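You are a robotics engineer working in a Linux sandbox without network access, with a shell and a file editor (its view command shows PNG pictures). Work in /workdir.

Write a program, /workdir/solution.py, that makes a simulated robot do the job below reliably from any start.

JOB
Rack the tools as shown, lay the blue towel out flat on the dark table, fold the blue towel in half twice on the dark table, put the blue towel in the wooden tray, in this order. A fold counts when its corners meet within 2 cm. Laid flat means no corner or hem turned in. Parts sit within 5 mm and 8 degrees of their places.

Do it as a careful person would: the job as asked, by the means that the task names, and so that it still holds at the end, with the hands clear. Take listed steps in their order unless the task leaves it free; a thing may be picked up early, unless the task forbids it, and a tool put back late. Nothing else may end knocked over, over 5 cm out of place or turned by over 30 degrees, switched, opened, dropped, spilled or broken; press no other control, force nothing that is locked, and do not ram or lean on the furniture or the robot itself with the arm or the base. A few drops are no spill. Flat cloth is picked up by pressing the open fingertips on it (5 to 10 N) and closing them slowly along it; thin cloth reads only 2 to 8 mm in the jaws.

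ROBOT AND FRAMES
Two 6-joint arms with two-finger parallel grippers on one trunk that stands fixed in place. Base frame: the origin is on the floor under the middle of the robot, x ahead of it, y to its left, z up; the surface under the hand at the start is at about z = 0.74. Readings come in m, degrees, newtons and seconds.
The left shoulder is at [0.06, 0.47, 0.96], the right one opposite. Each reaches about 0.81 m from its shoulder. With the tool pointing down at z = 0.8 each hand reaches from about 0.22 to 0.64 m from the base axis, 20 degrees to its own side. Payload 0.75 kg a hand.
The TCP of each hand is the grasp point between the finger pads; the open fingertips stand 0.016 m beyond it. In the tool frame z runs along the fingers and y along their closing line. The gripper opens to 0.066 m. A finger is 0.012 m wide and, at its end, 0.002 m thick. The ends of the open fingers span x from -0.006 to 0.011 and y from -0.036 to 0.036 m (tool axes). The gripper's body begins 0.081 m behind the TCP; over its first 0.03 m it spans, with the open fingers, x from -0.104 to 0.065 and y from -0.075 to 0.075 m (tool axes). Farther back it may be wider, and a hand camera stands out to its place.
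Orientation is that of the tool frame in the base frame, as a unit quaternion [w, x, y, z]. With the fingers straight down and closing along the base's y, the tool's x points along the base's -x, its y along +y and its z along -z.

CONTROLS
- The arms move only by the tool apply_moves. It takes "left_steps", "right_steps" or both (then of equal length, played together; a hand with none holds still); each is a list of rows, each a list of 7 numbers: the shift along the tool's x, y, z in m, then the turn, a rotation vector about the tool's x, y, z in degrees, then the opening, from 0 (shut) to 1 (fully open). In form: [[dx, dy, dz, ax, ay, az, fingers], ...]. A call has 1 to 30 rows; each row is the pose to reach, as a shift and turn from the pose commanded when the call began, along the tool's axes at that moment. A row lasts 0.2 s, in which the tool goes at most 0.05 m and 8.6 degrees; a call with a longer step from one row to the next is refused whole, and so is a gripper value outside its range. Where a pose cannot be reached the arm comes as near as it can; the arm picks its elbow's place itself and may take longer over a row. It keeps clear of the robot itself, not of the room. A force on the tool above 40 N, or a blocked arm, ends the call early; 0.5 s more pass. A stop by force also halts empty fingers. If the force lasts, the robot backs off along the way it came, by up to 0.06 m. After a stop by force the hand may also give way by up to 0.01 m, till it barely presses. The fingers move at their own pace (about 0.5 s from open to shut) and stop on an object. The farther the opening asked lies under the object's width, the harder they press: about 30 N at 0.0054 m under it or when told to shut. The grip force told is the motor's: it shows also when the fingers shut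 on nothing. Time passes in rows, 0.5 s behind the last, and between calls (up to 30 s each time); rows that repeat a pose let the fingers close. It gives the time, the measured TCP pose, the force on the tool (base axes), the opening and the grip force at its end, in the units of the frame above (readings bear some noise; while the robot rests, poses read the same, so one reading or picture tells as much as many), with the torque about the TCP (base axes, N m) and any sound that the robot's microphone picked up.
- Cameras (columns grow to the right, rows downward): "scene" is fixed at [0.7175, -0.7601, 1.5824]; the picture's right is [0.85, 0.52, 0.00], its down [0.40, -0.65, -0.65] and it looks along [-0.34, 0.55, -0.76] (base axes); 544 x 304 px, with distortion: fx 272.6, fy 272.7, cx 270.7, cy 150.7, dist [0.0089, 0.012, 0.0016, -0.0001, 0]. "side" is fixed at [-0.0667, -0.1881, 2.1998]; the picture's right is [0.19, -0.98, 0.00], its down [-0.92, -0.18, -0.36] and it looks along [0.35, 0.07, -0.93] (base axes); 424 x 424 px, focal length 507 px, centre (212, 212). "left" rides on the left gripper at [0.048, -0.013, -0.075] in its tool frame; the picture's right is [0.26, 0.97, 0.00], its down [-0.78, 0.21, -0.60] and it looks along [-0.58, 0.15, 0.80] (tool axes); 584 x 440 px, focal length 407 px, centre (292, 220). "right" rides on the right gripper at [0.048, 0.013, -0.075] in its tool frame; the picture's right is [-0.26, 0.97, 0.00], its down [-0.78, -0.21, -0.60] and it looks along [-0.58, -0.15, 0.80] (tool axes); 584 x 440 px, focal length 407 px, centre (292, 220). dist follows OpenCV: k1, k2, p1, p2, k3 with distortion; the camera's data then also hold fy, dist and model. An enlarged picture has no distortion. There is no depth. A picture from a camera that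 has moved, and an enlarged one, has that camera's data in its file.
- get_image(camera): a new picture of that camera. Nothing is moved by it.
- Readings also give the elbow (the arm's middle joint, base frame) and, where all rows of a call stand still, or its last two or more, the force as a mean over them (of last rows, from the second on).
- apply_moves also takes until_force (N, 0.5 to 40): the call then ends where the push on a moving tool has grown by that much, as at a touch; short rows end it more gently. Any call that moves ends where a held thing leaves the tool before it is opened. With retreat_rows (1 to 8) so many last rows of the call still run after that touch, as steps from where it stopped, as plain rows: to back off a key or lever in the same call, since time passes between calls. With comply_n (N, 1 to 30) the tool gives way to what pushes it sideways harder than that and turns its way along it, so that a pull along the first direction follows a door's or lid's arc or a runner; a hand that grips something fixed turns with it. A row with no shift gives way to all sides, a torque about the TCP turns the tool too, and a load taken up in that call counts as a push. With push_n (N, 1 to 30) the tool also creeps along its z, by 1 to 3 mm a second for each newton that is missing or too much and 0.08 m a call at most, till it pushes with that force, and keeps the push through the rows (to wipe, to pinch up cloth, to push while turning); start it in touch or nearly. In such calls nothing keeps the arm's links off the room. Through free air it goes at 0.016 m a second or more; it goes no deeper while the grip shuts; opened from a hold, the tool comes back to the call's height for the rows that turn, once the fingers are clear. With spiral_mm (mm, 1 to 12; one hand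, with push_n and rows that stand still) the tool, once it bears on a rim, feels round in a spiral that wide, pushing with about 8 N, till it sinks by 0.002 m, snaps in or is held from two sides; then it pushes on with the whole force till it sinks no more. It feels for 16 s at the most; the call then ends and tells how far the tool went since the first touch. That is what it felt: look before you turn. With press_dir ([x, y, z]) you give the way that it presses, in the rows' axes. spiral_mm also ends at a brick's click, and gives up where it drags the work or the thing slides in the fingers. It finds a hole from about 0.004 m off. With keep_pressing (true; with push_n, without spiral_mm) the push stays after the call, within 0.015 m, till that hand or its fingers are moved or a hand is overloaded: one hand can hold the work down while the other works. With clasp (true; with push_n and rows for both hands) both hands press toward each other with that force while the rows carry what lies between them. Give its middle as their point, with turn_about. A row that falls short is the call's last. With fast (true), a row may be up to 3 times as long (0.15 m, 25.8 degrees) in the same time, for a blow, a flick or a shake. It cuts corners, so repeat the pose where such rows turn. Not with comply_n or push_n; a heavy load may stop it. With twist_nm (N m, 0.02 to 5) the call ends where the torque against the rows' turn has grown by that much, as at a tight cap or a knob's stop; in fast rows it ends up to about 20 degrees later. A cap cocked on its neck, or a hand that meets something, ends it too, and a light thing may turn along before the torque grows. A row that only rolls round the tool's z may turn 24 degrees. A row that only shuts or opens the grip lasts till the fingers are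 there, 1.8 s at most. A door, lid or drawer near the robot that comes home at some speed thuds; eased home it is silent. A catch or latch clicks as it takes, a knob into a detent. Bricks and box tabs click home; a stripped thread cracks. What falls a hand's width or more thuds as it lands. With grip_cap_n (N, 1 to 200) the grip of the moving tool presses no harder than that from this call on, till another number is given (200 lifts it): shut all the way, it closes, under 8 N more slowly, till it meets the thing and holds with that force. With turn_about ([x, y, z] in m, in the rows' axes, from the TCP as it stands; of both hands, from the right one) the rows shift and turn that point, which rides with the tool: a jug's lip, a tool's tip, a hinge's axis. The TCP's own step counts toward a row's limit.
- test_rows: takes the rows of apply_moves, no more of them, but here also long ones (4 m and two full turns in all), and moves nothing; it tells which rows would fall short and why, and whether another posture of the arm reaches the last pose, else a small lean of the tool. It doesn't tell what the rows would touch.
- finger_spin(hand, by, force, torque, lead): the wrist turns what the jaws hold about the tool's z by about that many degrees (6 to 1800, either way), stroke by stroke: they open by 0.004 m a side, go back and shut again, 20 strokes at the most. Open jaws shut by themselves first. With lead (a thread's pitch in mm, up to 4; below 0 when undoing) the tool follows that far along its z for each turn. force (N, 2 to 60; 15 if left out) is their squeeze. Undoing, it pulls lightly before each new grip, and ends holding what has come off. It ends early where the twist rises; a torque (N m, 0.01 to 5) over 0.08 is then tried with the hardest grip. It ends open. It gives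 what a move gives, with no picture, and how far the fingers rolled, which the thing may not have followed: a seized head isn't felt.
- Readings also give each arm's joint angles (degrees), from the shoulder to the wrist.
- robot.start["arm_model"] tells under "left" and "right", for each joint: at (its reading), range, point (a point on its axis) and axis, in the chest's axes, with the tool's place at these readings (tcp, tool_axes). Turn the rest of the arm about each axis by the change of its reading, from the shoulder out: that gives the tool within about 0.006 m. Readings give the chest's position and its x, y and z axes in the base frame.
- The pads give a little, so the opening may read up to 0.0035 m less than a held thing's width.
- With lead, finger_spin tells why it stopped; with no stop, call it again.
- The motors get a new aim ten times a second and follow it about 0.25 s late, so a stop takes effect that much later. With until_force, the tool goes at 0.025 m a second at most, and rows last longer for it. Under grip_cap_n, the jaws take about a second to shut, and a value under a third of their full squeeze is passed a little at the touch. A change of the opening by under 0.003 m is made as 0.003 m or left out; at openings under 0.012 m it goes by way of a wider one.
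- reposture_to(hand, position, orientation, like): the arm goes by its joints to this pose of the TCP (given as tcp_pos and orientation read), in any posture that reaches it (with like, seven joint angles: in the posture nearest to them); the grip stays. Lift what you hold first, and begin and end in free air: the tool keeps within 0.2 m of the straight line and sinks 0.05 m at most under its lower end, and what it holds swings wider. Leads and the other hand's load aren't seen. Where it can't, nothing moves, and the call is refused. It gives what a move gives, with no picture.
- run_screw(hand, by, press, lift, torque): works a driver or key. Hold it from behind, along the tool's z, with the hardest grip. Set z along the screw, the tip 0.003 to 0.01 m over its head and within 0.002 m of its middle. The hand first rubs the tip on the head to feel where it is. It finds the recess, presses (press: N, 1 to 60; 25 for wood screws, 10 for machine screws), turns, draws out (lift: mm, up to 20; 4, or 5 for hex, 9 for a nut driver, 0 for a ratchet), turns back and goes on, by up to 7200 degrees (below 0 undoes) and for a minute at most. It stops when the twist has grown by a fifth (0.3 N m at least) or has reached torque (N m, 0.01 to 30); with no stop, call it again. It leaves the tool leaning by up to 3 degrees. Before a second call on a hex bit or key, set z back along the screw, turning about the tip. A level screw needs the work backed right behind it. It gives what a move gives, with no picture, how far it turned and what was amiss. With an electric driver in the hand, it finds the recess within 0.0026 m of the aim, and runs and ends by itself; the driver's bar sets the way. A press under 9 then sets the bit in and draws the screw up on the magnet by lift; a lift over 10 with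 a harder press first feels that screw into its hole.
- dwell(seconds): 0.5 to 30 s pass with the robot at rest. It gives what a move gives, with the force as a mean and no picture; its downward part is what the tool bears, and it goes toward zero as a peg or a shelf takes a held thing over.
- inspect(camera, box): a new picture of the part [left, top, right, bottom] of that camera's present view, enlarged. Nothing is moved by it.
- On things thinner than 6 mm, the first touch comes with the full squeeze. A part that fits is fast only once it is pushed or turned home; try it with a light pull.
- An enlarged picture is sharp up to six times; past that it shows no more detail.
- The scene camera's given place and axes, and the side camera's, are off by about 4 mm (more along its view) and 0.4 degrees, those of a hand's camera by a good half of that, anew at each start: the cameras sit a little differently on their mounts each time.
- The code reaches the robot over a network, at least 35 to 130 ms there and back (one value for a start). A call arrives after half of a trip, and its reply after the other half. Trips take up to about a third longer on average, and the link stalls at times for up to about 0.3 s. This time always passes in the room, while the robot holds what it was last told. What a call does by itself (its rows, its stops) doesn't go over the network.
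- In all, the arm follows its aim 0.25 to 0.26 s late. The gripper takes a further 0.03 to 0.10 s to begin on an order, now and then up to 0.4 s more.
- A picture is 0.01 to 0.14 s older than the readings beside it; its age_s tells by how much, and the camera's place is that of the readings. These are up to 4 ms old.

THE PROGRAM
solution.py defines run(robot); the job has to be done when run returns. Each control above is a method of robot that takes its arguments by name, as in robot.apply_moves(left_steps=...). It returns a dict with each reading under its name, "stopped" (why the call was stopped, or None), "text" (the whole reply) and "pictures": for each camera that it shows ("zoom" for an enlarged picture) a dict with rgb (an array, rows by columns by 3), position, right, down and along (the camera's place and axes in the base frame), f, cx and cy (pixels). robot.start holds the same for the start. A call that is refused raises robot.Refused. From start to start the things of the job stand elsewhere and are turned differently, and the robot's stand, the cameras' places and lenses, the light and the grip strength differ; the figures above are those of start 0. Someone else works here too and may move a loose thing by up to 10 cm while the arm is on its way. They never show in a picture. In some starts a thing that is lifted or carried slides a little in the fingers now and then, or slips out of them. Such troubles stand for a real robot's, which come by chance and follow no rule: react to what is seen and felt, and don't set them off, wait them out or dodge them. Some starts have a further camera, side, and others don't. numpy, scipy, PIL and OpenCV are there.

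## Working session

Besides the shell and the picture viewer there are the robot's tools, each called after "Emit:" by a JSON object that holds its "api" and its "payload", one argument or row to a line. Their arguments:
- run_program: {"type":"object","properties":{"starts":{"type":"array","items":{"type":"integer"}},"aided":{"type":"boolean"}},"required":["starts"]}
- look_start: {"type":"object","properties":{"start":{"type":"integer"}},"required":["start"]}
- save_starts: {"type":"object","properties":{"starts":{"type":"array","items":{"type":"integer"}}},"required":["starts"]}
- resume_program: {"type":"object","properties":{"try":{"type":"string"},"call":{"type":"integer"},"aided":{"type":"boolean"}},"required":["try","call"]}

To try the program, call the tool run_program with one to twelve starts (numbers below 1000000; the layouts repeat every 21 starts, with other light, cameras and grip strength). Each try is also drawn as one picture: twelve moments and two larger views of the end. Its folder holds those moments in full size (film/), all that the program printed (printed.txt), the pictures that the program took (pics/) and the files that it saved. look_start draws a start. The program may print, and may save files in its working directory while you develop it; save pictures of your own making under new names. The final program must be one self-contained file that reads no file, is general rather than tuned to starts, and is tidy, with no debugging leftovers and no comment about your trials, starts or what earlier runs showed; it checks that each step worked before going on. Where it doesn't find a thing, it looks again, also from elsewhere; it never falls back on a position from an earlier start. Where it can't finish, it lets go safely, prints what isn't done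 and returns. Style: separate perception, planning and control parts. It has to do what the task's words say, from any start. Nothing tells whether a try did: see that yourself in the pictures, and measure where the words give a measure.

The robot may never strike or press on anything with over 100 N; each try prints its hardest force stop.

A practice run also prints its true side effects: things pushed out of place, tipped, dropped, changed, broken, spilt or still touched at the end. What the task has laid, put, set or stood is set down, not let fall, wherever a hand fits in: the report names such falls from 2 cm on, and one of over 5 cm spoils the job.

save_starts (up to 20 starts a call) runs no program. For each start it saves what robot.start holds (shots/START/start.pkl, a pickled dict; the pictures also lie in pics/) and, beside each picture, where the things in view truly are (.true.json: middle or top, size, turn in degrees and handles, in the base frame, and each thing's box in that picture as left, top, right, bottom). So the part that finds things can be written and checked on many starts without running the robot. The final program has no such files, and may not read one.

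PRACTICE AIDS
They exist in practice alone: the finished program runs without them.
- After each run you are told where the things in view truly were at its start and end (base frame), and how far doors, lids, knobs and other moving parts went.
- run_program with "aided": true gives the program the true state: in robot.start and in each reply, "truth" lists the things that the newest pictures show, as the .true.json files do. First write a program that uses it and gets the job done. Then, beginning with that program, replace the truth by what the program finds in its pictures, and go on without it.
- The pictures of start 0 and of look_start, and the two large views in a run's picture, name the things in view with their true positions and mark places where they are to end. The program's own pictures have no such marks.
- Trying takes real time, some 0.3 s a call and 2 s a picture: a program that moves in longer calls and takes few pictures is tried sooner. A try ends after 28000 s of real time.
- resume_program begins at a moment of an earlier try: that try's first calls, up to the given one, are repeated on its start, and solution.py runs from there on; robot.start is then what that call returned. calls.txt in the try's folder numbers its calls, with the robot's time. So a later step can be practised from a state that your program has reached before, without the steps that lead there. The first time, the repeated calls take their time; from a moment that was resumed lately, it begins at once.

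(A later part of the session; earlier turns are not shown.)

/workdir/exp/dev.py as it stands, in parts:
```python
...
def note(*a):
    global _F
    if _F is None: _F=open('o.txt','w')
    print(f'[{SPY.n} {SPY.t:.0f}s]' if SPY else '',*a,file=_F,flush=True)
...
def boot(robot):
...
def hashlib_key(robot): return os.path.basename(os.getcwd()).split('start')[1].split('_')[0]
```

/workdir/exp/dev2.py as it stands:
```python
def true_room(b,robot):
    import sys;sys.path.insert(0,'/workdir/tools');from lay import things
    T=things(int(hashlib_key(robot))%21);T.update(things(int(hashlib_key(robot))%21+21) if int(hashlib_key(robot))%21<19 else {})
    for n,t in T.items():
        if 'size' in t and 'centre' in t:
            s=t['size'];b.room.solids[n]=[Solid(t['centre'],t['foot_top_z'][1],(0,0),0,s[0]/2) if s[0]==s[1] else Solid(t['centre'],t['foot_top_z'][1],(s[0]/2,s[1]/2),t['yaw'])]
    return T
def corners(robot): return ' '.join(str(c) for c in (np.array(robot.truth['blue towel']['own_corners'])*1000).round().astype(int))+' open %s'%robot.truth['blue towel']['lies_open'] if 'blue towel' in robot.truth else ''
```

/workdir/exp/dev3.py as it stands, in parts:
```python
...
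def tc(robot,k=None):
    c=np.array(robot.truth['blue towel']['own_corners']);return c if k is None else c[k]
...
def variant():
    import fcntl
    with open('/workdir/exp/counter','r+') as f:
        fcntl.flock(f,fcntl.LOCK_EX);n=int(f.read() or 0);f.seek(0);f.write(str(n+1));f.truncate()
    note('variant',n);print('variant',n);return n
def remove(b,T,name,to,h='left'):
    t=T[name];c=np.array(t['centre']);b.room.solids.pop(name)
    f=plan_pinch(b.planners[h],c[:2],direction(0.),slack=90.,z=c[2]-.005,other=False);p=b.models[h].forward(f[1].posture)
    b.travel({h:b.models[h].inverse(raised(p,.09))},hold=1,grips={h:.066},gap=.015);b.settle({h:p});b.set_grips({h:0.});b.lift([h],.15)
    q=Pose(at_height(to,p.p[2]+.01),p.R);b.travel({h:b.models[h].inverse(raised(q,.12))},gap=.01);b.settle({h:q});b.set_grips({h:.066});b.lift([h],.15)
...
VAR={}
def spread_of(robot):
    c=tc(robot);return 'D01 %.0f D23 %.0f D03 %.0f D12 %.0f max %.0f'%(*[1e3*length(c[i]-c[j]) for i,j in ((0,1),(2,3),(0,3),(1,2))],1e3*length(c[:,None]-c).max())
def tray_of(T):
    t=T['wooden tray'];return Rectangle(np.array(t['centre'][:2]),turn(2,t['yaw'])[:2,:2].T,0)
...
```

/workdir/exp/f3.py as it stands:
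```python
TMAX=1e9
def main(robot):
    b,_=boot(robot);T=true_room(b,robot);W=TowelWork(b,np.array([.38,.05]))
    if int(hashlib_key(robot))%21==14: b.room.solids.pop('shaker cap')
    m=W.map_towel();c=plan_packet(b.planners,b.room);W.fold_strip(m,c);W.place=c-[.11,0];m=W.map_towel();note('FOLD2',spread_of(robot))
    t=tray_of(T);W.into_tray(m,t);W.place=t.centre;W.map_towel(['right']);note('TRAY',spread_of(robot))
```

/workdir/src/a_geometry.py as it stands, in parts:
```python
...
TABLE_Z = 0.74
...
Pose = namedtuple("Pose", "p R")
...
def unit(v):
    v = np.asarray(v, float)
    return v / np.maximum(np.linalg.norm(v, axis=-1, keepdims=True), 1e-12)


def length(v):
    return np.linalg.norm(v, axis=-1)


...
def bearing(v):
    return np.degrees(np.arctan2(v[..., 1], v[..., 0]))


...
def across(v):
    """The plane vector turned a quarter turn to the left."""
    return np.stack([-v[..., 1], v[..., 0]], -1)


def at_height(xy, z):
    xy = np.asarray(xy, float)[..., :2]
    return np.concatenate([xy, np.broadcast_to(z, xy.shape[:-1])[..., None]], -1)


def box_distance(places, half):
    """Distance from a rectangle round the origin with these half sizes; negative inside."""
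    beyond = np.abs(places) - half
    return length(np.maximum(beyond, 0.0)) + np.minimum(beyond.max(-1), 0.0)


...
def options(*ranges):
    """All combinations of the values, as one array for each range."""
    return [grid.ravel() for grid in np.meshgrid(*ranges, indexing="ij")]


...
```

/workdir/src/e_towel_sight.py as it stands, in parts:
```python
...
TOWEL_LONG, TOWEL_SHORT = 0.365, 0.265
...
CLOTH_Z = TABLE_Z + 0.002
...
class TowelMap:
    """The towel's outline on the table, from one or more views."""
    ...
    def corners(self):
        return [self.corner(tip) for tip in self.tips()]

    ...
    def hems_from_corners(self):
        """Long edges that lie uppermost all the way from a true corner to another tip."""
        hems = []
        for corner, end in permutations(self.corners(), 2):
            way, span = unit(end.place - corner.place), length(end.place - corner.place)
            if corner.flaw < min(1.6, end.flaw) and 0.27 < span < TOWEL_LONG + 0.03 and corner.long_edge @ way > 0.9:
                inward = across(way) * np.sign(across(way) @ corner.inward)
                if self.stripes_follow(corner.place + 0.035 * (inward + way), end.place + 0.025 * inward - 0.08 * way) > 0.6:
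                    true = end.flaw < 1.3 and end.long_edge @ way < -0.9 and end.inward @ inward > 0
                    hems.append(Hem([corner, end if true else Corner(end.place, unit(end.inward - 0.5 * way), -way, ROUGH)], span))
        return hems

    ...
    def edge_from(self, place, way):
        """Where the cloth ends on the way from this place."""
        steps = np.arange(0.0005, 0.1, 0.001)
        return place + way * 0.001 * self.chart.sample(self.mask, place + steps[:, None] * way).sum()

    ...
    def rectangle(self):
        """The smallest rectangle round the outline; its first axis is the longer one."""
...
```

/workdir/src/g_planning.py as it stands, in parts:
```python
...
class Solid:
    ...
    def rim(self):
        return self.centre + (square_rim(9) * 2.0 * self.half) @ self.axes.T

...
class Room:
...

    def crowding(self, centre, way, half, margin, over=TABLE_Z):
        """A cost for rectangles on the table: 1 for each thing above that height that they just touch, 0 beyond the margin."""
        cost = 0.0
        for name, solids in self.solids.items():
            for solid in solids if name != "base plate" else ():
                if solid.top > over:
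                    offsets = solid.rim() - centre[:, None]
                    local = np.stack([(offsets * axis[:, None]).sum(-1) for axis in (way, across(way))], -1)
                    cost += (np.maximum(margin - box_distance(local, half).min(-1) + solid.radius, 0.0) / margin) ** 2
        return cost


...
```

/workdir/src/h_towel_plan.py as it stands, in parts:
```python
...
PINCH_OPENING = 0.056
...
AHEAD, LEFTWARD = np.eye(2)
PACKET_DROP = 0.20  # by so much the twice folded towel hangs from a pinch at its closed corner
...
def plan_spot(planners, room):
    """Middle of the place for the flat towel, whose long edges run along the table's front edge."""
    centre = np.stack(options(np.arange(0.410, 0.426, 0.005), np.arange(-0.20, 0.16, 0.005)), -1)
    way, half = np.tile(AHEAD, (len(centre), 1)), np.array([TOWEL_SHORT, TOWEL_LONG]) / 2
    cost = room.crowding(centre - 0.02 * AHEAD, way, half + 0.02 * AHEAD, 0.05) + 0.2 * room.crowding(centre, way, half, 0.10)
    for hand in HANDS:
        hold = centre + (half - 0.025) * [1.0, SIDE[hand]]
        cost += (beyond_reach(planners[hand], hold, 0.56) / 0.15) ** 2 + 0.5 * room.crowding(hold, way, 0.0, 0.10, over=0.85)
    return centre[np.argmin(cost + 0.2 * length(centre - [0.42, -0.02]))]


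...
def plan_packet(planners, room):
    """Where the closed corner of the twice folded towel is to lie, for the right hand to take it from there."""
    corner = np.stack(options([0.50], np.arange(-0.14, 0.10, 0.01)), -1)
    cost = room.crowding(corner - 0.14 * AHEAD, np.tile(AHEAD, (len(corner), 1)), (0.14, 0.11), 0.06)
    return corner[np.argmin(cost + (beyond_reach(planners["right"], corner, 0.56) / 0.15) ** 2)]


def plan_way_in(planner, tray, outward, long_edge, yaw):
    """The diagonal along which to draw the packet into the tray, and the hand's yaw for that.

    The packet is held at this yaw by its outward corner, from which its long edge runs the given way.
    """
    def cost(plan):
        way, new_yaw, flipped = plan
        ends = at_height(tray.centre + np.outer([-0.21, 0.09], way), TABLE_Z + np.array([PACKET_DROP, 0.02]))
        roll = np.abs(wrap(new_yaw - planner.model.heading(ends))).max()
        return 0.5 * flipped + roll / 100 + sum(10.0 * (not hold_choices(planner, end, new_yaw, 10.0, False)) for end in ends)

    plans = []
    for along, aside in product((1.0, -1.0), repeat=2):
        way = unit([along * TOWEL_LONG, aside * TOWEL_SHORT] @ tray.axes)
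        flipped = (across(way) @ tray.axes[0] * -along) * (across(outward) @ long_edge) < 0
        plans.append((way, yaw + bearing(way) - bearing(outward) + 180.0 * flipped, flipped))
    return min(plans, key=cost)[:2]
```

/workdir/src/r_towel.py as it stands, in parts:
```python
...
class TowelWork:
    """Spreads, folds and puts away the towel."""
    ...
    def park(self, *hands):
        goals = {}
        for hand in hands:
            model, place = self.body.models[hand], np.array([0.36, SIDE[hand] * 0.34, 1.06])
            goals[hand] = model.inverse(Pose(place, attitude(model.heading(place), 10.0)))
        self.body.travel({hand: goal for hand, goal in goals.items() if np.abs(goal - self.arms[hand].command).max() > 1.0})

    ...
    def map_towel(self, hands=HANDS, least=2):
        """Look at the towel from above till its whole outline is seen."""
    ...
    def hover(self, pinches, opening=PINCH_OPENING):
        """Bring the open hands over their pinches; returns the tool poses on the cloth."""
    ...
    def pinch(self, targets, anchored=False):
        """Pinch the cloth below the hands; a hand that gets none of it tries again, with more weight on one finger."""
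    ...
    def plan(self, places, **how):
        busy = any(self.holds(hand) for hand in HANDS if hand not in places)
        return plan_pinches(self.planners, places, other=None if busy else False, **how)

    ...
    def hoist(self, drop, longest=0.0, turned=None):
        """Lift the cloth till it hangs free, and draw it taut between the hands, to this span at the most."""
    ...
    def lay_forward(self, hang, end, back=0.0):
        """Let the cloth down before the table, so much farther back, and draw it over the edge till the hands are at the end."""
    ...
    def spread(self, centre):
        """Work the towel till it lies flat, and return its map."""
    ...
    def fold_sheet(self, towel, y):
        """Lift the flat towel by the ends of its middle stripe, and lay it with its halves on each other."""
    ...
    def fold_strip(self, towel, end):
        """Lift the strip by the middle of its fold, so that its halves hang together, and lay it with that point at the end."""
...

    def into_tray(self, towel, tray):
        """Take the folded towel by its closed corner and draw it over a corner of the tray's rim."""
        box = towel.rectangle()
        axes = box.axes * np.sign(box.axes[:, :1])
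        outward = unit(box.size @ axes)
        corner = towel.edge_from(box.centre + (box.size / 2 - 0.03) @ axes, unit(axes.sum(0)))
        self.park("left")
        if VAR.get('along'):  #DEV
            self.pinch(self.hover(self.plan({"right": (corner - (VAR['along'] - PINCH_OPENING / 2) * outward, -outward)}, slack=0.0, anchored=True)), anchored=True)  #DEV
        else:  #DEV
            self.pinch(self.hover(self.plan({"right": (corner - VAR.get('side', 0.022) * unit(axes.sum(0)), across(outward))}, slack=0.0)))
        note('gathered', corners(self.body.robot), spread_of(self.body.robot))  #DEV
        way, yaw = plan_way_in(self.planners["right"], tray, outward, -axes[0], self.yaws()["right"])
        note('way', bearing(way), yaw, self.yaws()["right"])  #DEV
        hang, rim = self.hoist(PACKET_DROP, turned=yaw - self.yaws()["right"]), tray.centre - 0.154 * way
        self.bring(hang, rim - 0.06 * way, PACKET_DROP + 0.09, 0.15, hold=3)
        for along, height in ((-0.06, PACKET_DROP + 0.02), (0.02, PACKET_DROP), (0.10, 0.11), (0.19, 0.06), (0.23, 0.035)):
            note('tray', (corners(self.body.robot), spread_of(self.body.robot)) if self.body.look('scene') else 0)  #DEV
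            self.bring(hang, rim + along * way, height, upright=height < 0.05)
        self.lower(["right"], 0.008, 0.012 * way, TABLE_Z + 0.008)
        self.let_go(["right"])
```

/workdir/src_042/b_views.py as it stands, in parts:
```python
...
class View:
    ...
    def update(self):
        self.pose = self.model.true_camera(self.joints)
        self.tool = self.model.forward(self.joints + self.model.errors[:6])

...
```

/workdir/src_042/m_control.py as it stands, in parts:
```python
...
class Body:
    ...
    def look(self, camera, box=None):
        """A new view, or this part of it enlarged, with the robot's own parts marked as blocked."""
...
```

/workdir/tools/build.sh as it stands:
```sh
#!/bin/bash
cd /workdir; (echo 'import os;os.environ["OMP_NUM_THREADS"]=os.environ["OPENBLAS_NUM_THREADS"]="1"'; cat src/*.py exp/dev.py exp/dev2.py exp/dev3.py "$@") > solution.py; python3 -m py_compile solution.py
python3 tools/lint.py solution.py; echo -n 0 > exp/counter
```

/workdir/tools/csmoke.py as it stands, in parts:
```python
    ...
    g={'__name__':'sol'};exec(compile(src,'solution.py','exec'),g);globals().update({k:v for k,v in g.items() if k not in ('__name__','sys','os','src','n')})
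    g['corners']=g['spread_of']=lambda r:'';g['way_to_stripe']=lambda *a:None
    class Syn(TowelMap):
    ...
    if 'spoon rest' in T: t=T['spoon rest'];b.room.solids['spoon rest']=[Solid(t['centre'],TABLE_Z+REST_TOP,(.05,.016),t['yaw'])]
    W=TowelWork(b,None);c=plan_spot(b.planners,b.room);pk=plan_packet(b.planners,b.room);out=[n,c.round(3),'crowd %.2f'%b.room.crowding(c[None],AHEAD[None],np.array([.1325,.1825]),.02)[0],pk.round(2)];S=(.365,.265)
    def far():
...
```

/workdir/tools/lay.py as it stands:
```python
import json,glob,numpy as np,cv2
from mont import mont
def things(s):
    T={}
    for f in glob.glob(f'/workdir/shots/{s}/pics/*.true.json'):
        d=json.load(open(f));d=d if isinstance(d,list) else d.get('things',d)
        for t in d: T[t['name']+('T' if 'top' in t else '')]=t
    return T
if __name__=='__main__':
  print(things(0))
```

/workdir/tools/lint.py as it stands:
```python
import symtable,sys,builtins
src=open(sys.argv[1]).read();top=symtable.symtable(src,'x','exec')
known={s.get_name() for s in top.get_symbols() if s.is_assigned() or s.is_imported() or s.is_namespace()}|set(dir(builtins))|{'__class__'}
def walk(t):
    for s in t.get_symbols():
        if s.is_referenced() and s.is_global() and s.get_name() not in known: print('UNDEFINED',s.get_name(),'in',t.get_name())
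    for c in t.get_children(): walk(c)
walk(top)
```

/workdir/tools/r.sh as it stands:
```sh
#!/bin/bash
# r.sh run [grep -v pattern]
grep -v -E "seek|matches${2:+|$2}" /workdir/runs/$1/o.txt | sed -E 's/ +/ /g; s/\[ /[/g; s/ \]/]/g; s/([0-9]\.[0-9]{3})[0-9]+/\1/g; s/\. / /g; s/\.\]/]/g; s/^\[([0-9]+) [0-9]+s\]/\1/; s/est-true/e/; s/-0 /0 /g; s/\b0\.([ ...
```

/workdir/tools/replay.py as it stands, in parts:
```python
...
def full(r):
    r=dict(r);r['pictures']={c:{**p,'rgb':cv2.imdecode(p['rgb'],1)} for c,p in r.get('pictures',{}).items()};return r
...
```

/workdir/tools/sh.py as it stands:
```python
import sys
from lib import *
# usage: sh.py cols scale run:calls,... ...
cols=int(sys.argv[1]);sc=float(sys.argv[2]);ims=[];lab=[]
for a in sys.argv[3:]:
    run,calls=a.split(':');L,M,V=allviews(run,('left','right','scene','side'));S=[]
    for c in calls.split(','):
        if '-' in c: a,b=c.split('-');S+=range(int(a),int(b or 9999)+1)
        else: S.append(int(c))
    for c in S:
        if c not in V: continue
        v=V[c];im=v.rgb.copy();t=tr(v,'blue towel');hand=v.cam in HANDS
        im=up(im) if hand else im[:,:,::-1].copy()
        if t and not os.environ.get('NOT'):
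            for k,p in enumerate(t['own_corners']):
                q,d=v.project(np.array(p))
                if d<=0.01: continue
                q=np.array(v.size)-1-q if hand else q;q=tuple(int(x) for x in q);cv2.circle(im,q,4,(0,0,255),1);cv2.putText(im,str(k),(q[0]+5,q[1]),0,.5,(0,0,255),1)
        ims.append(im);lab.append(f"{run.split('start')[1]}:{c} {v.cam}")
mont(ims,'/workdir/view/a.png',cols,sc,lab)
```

```bash
cd /workdir && python3 - <<'E'
p='src/g_planning.py';s=open(p).read()
a=s.index("        cost = 0.0\n        for name, solids");b=s.index("SAG = ")
s=s[:a]+'''        cost = np.zeros(len(centre))
        for name, solids in self.solids.items():
            gaps = [np.full(len(centre), margin)]
            for solid in solids if name != "base plate" else ():
                if solid.top > over:
                    gaps.append(box_distance(solid.rim() - centre[:, None], half).min(-1) - solid.radius)
            cost += (1.0 - np.min(gaps, 0) / margin) ** 2
        return cost


'''+s[b:]
s=s.replace("def crowding(self, centre, way, half, margin, over=TABLE_Z):","def crowding(self, centre, half, margin, over=TABLE_Z):")
open(p,'w').write(s)
p='src/h_towel_plan.py';s=open(p).read()
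s=s.replace('''    way, half = np.tile(AHEAD, (len(centre), 1)), np.array([TOWEL_SHORT, TOWEL_LONG]) / 2
    cost = room.crowding(centre - 0.02 * AHEAD, way, half + 0.02 * AHEAD, 0.05) + 0.2 * room.crowding(centre, way, half, 0.10)
''','''    half = np.array([TOWEL_SHORT, TOWEL_LONG]) / 2
    cost = 2.0 * room.crowding(centre - 0.02 * AHEAD, half + 0.02 * AHEAD, 0.04) + 0.4 * room.crowding(centre, half, 0.10)
''').replace("room.crowding(hold, way, 0.0, 0.10, over=0.85)","room.crowding(hold, 0.0, 0.10, over=0.85)").replace("np.arange(0.410, 0.426, 0.005)","np.arange(0.415, 0.426, 0.005)")
s=s.replace("room.crowding(corner - 0.14 * AHEAD, np.tile(AHEAD, (len(corner), 1)), (0.14, 0.11), 0.06)","room.crowding(corner - 0.14 * AHEAD, (0.14, 0.11), 0.05)").replace('corner, 0.56) / 0.15) ** 2)]','corner, 0.56) / 0.10) ** 2)]').replace("np.arange(-0.14, 0.10, 0.01)), -1)","np.arange(-0.14, 0.10, 0.005)), -1)").replace("options([0.50], ","options([0.49], ")
open(p,'w').write(s)
p='src/r_towel.py';s=open(p).read()
s=s.replace("across(outward))}, slack=0.0)))","across(outward))}, slack=20.0)))")
open(p,'w').write(s)
p='src/e_towel_sight.py';s=open(p).read()
s=s.replace("corner.flaw < min(1.6, end.flaw)","corner.flaw <= min(1.6, end.flaw)")
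open(p,'w').write(s)
E
sed -i 's/crowding(c\[None\],AHEAD\[None\],/crowding(c[None],/' tools/csmoke.py; tools/build.sh exp/f3.py; cd tools; python3 csmoke.py 1 3 4 9 13 14 2>&1 | sed -E "s/([0-9])\.[0-9]{6,}/\1/g" | cut -c1-200
```

```text
1 [ 0.415 -0.055] crowd 1.38 [ 0.49 -0.08] dbl 82 w+ 33 w- 31 near 30 far 32 pull 16 f1 30 f2 34 t+ 35 t- 31 ['52', '-127']
3 [0.415 0.055] crowd 0.19 [0.49 0.01] dbl 81 w+ 33 w- 31 near 30 far 32 pull 16 f1 30 f2 34 t+ 35 t- 32 ['53', '-126']
4 [0.415 0.06 ] crowd 0.00 [0.49 0.  ] dbl 81 w+ 33 w- 31 near 30 far 32 pull 16 f1 30 f2 34 t+ 35 t- 32 ['54', '-125']
9 [ 0.415 -0.115] crowd 0.00 [ 0.49 -0.14] dbl 81 w+ 33 w- 31 near 30 far 33 pull 16 f1 30 f2 34 t+ 35 t- 32 ['58', '-50']
13 [ 0.415 -0.105] crowd 0.58 [ 0.49 -0.14] dbl 81 w+ 33 w- 31 near 30 far 3 FALSE pull 13 f1 30 f2 34 t+ 35 t- 31 ['51', '-57']
14 [0.415 0.1  ] crowd 0.00 [0.49 0.03] dbl 81 w+ 33 w- 31 near 30 far 32 pull 16 f1 30 f2 33 t+ 35 t- 33 ['56', '-123']
```

Emit:
{"api": "resume_program", "payload": {
  "try": "042_start56",
  "call": 148,
  "aided": true
}}

```text
start 56: the program ran to its end; ended at 389 s after 63 calls; force stops 0; side effects: none; picture: runs/044_start56/film.png
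truly, at the start (base frame, m): tool stand middle [0.61, 0.401, 0.766], turned 94.0 degrees; small shaker middle [0.394, 0.551, 0.789], turned 128.0 degrees; copper jigger middle [0.361, 0.415, 0.776], turned -30.0 degrees; walnut muddler middle [0.629, 0.554, 0.816], turned -174.0 degrees; short bar spoon middle [0.285, 0.377, 0.757], turned -90.0 degrees; strainer top middle [0.457, 0.412, 0.764], turned -64.0 degrees; shaker cap middle [0.456, 0.268, 0.751], turned 134.0 degrees; blue towel middle [0.626, -0.236, 0.76], its own corners [[0.63, -0.317, 0.744], [0.729, -0.297, 0.741], [0.647, -0.232, 0.798], [0.505, -0.258, 0.741]], 23% lying open; dark table top [0.63, 0.1, 0.74], turned -90.0 degrees; wooden tray top [0.372, -0.237, 0.746], turned -88.0 degrees; spoon rest middle [0.285, 0.382, 0.748], turned -90.0 degrees; wooden tray middle [0.372, -0.237, 0.755], turned -88.0 degrees
truly, at the end (base frame, m): tool stand middle [0.61, 0.401, 0.766], turned 94.0 degrees; small shaker middle [0.394, 0.551, 0.789], turned 128.0 degrees; copper jigger middle [0.361, 0.415, 0.776], turned -30.0 degrees; walnut muddler middle [0.629, 0.554, 0.816], turned -174.0 degrees; short bar spoon middle [0.285, 0.377, 0.757], turned -90.0 degrees; strainer top middle [0.457, 0.412, 0.764], turned -64.0 degrees; shaker cap middle [0.508, 0.526, 0.751], turned 138.0 degrees; blue towel middle [0.38, -0.258, 0.761], its own corners [[0.389, -0.336, 0.754], [0.411, -0.355, 0.771], [0.369, -0.356, 0.786], [0.368, -0.334, 0.783]], 23% lying open; dark table top [0.63, 0.1, 0.74], turned -90.0 degrees; wooden tray top [0.372, -0.237, 0.746], turned -88.0 degrees; wooden tray middle [0.372, -0.237, 0.755], turned -88.0 degrees; spoon rest middle [0.285, 0.382, 0.748], turned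 -90.0 degrees
wall 303 cpu 2
```

```bash
cd /workdir/tools; W=260 ./r.sh 044_start56; rm -f ../view/a.png; python3 sh.py 5 .65 044_start56:8-
```

```text
7 MAP area .542 misfit .008 [.379 .143] [np.float64(.3), np.float64(.3), np.float64(.2), np.float64(.3)] [309 -110 746] [308 -111 741] [276 263 741] [277 257 743] open .51
14 pressed [-.000 .000 -.000] left pos [411.5 83.8 757.4] lag [-3.2 1.3 3] F [-4.4 4.5 9.1] w .056 .1
15 pinched left 3.6/29
16 gathered [322 -101 746] [321 -102 741] [298 253 741] [300 247 743] open .48 D01 5 D23 7 D03 349 D12 356 max 356
20 hung [207 72 810] [223 72 804] [227 71 802] [228 81 815] open .1
23 dipped [175 73 693] [193 72 687] [197 72 684] [197 80 697] open .1
27 down [288 76 750] [286 72 743] [288 70 741] [296 80 741] open .26 [array([485., 31])]
34 MAP area .279 misfit .012 [.199 .149] [np.float64(.4), np.float64(.4), np.float64(1.2), np.float64(.3)] [288 76 751] [286 72 743] [288 70 741] [296 80 741] open .27
34 FOLD2 D01 9 D23 13 D03 13 D12 3 max 13
40 pressed [.003 .003 .004] right pos [473.9 29.3 761.5] lag [-1.8 -.4 3] F [-4 -6.2 7.6] w .055 .1
41 pinched right 2.2/20
42 gathered [304 67 750] [301 65 744] [298 69 742] [305 79 742] open .24 D01 7 D23 12 D03 14 D12 5 max 15
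42 way 56.019 75.608 5.257
46 tray ('[289 -458 870] [279 -480 846] [305 -406 780] [298 -413 808] open .14', 'D01 34 D23 30 D03 77 D12 103 max 105')
48 tray ('[288 -459 802] [276 -481 778] [300 -403 741] [307 -400 743] open .16', 'D01 35 D23 8 D03 86 D12 90 max 94')
50 tray ('[319 -401 778] [321 -421 759] [294 -400 741] [302 -400 743] open .11', 'D01 28 D23 8 D03 39 D12 39 max 45')
52 tray ('[334 -390 741] [353 -430 741] [293 -400 741] [302 -401 742] open .15', 'D01 44 D23 9 D03 34 D12 67 max 67')
54 tray ('[366 -371 776] [381 -391 792] [336 -389 773] [342 -362 801] open .2', 'D01 30 D23 39 D03 36 D12 49 max 49')
63 MAP area .242 misfit .057 [.202 .167] [np.float64(1.2), np.float64(1.8), np.float64(21.1), np.float64(1.4), np.float64(2.9), np.float64(5.1), np.float64(2.2)] [389 -336 754] [411 -355 771] [369 -356 786] [368 -334 783] open .23
63 TRAY D01 34 D23 22 D03 36 D12 45 max 49
```

View /workdir/view/a.png

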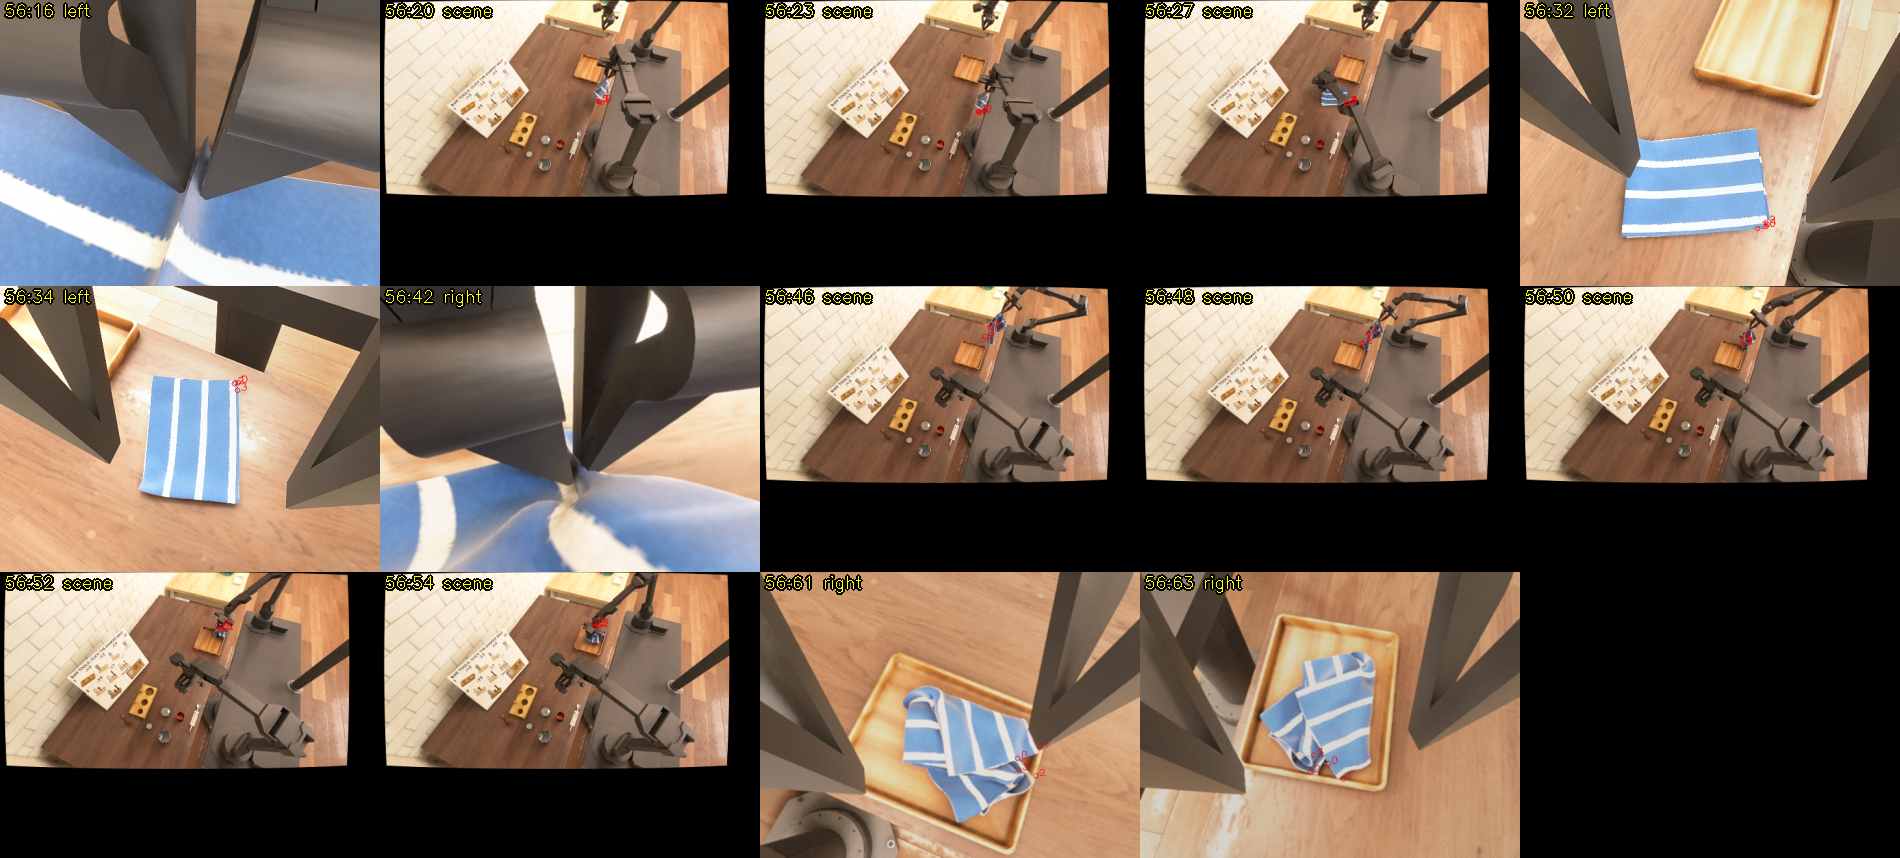

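```bash
cd /workdir && python3 - <<'E'
p='src/r_towel.py';s=open(p).read()
a=s.index("    def into_tray");b=s.index('        way, yaw = plan_way_in')
s=s[:a]+'''    def take_packet(self, towel):
        """Pinch the closed corner of the folded towel. Returns the ways out through that corner and along its long edge."""
        box = towel.rectangle()
        axes = box.axes * np.sign(box.axes[:, :1])
        outward, inside = unit(axes.sum(0)), box.centre + (box.size / 2 - 0.025) @ axes
        corner = towel.edge_from(inside, outward)
        self.park("left")
        along = VAR.get('along')
        if along:
            target = self.hover(self.plan({"right": (corner - (along - PINCH_OPENING / 2) * outward, -outward)}, slack=15.0, anchored=True))["right"]
        else:
            target = self.hover(self.plan({"right": (corner - VAR['side'] * outward, across(outward))}, slack=20.0))["right"]
        step = TowelMap([self.body.look("right")], CLOTH_Z + 0.004).edge_from(inside, outward) - corner
        note('corner', corner, step)  #DEV
        self.pinch({"right": Pose(target.p + at_height(step * (length(step) < 0.012), 0.0), target.R)}, anchored=bool(along))
        note('gathered', corners(self.body.robot), spread_of(self.body.robot))  #DEV
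        return unit(box.size @ axes), -axes[0]

    def into_tray(self, towel, tray):
        """Take the folded towel by its closed corner and draw it over a corner of the tray's rim."""
        outward, long_edge = self.take_packet(towel)
'''+s[b:]
s=s.replace("tray, outward, -axes[0], ","tray, outward, long_edge, ")
open(p,'w').write(s)
E
cat > exp/cl8.py <<'E'
TMAX=430
def main(robot):
    b,_=boot(robot);T=true_room(b,robot);W=TowelWork(b,np.array(T['blue towel']['centre'][:2]));v=variant()
    if int(hashlib_key(robot))%21==14: remove(b,T,'shaker cap',np.array([.5,.52]))
    centre=plan_spot(b.planners,b.room);note('spot',centre);m=W.spread(centre)
    globals()["TMAX"]=max(robot.t+170,520);note('FLAT');v=variant()
    VAR.update([dict(along=.025),dict(side=.013),dict(along=.038)][v%3]);note(VAR)
    W.fold_sheet(m,centre[1]);W.place=centre-[.05,0];m=W.map_towel();note('FOLD1',spread_of(robot))
    c=plan_packet(b.planners,b.room);W.fold_strip(m,c);W.place=c-[.11,0];m=W.map_towel();note('FOLD2',spread_of(robot))
    while robot.t<400 and length(tc(robot)[:,None]-tc(robot)).max()<.03:
        o,_=W.take_packet(m);W.lay_forward(W.hoist(PACKET_DROP,turned=-bearing(o)),c,.015);m=W.map_towel();note('AGAIN',spread_of(robot))
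    t=tray_of(T);W.into_tray(m,t);W.place=t.centre;W.map_towel(['right']);note('TRAY',spread_of(robot))
E
tools/build.sh exp/cl8.py; cd tools; sed -i "s/    g\['corners'\]=/    g['VAR'].update(along=.025);g['corners']=/" csmoke.py; python3 csmoke.py 5 14 2>&1 | cut -c1-200; ls ../cal | tr '\n' ' '
```

```text
5 [ 0.415 -0.03 ] crowd 0.00 [ 0.49 -0.09] dbl 82 w+ 33 w- 31 near 30 far 32 pull 15 f1 30 f2 34 t+ 34 t- 33 ['-122.98067756861833', '-51.01932243138168']
14 [0.415 0.1  ] crowd 0.00 [0.49 0.03] dbl 81 w+ 33 w- 31 near 30 far 32 pull 16 f1 30 f2 33 t+ 35 t- 32 ['127.98067756861833', '-52.019322431381674']
0.pkl 1.pkl 10.pkl 11.pkl 12.pkl 13.pkl 14.pkl 15.pkl 18.pkl 2.pkl 20.pkl 25.pkl 26.pkl 28.pkl 3.pkl 35.pkl 39.pkl 4.pkl 42.pkl 43.pkl 47.pkl 48.pkl 49.pkl 5.pkl 50.pkl 52.pkl 56.pkl 58.pkl 59.pkl 6.pkl 61.pkl 68.pkl 7.pkl 77.pkl 8.pkl 89.pkl 9.pkl 98.pkl start42.pkl start43.pkl start47.pkl start48.pkl start49.pkl start50.pkl start52.pkl start56.pkl start58.pkl start59.pkl start61.pkl start68.pkl start77.pkl start89.pkl start98.pkl 
```

```bash
cd /workdir && ls && wc -l src/*.py exp/cl8.py solution.py && cat exp/cl8.py && cat tools/build.sh
```

```text
__pycache__
cal
exp
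pics
runs
shots
solution.py
src
src_042
start0
tools
view
   297 src/a_geometry.py
   224 src/b_views.py
   114 src/c_things.py
   190 src/d_thing_sight.py
   234 src/e_towel_sight.py
   174 src/g_planning.py
   127 src/h_towel_plan.py
    96 src/i_rack_plan.py
   272 src/m_control.py
    93 src/p_survey.py
   261 src/q_rack.py
   405 src/r_towel.py
    12 exp/cl8.py
  2632 solution.py
  5131 total
TMAX=430
def main(robot):
    b,_=boot(robot);T=true_room(b,robot);W=TowelWork(b,np.array(T['blue towel']['centre'][:2]));v=variant()
    if int(hashlib_key(robot))%21==14: remove(b,T,'shaker cap',np.array([.5,.52]))
    centre=plan_spot(b.planners,b.room);note('spot',centre);m=W.spread(centre)
    globals()["TMAX"]=max(robot.t+170,520);note('FLAT');v=variant()
    VAR.update([dict(along=.025),dict(side=.013),dict(along=.038)][v%3]);note(VAR)
    W.fold_sheet(m,centre[1]);W.place=centre-[.05,0];m=W.map_towel();note('FOLD1',spread_of(robot))
    c=plan_packet(b.planners,b.room);W.fold_strip(m,c);W.place=c-[.11,0];m=W.map_towel();note('FOLD2',spread_of(robot))
    while robot.t<400 and length(tc(robot)[:,None]-tc(robot)).max()<.03:
        o,_=W.take_packet(m);W.lay_forward(W.hoist(PACKET_DROP,turned=-bearing(o)),c,.015);m=W.map_towel();note('AGAIN',spread_of(robot))
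    t=tray_of(T);W.into_tray(m,t);W.place=t.centre;W.map_towel(['right']);note('TRAY',spread_of(robot))
#!/bin/bash
cd /workdir; (echo 'import os;os.environ["OMP_NUM_THREADS"]=os.environ["OPENBLAS_NUM_THREADS"]="1"'; cat src/*.py exp/dev.py exp/dev2.py exp/dev3.py "$@") > solution.py; python3 -m py_compile solution.py
python3 tools/lint.py solution.py; echo -n 0 > exp/counter
```

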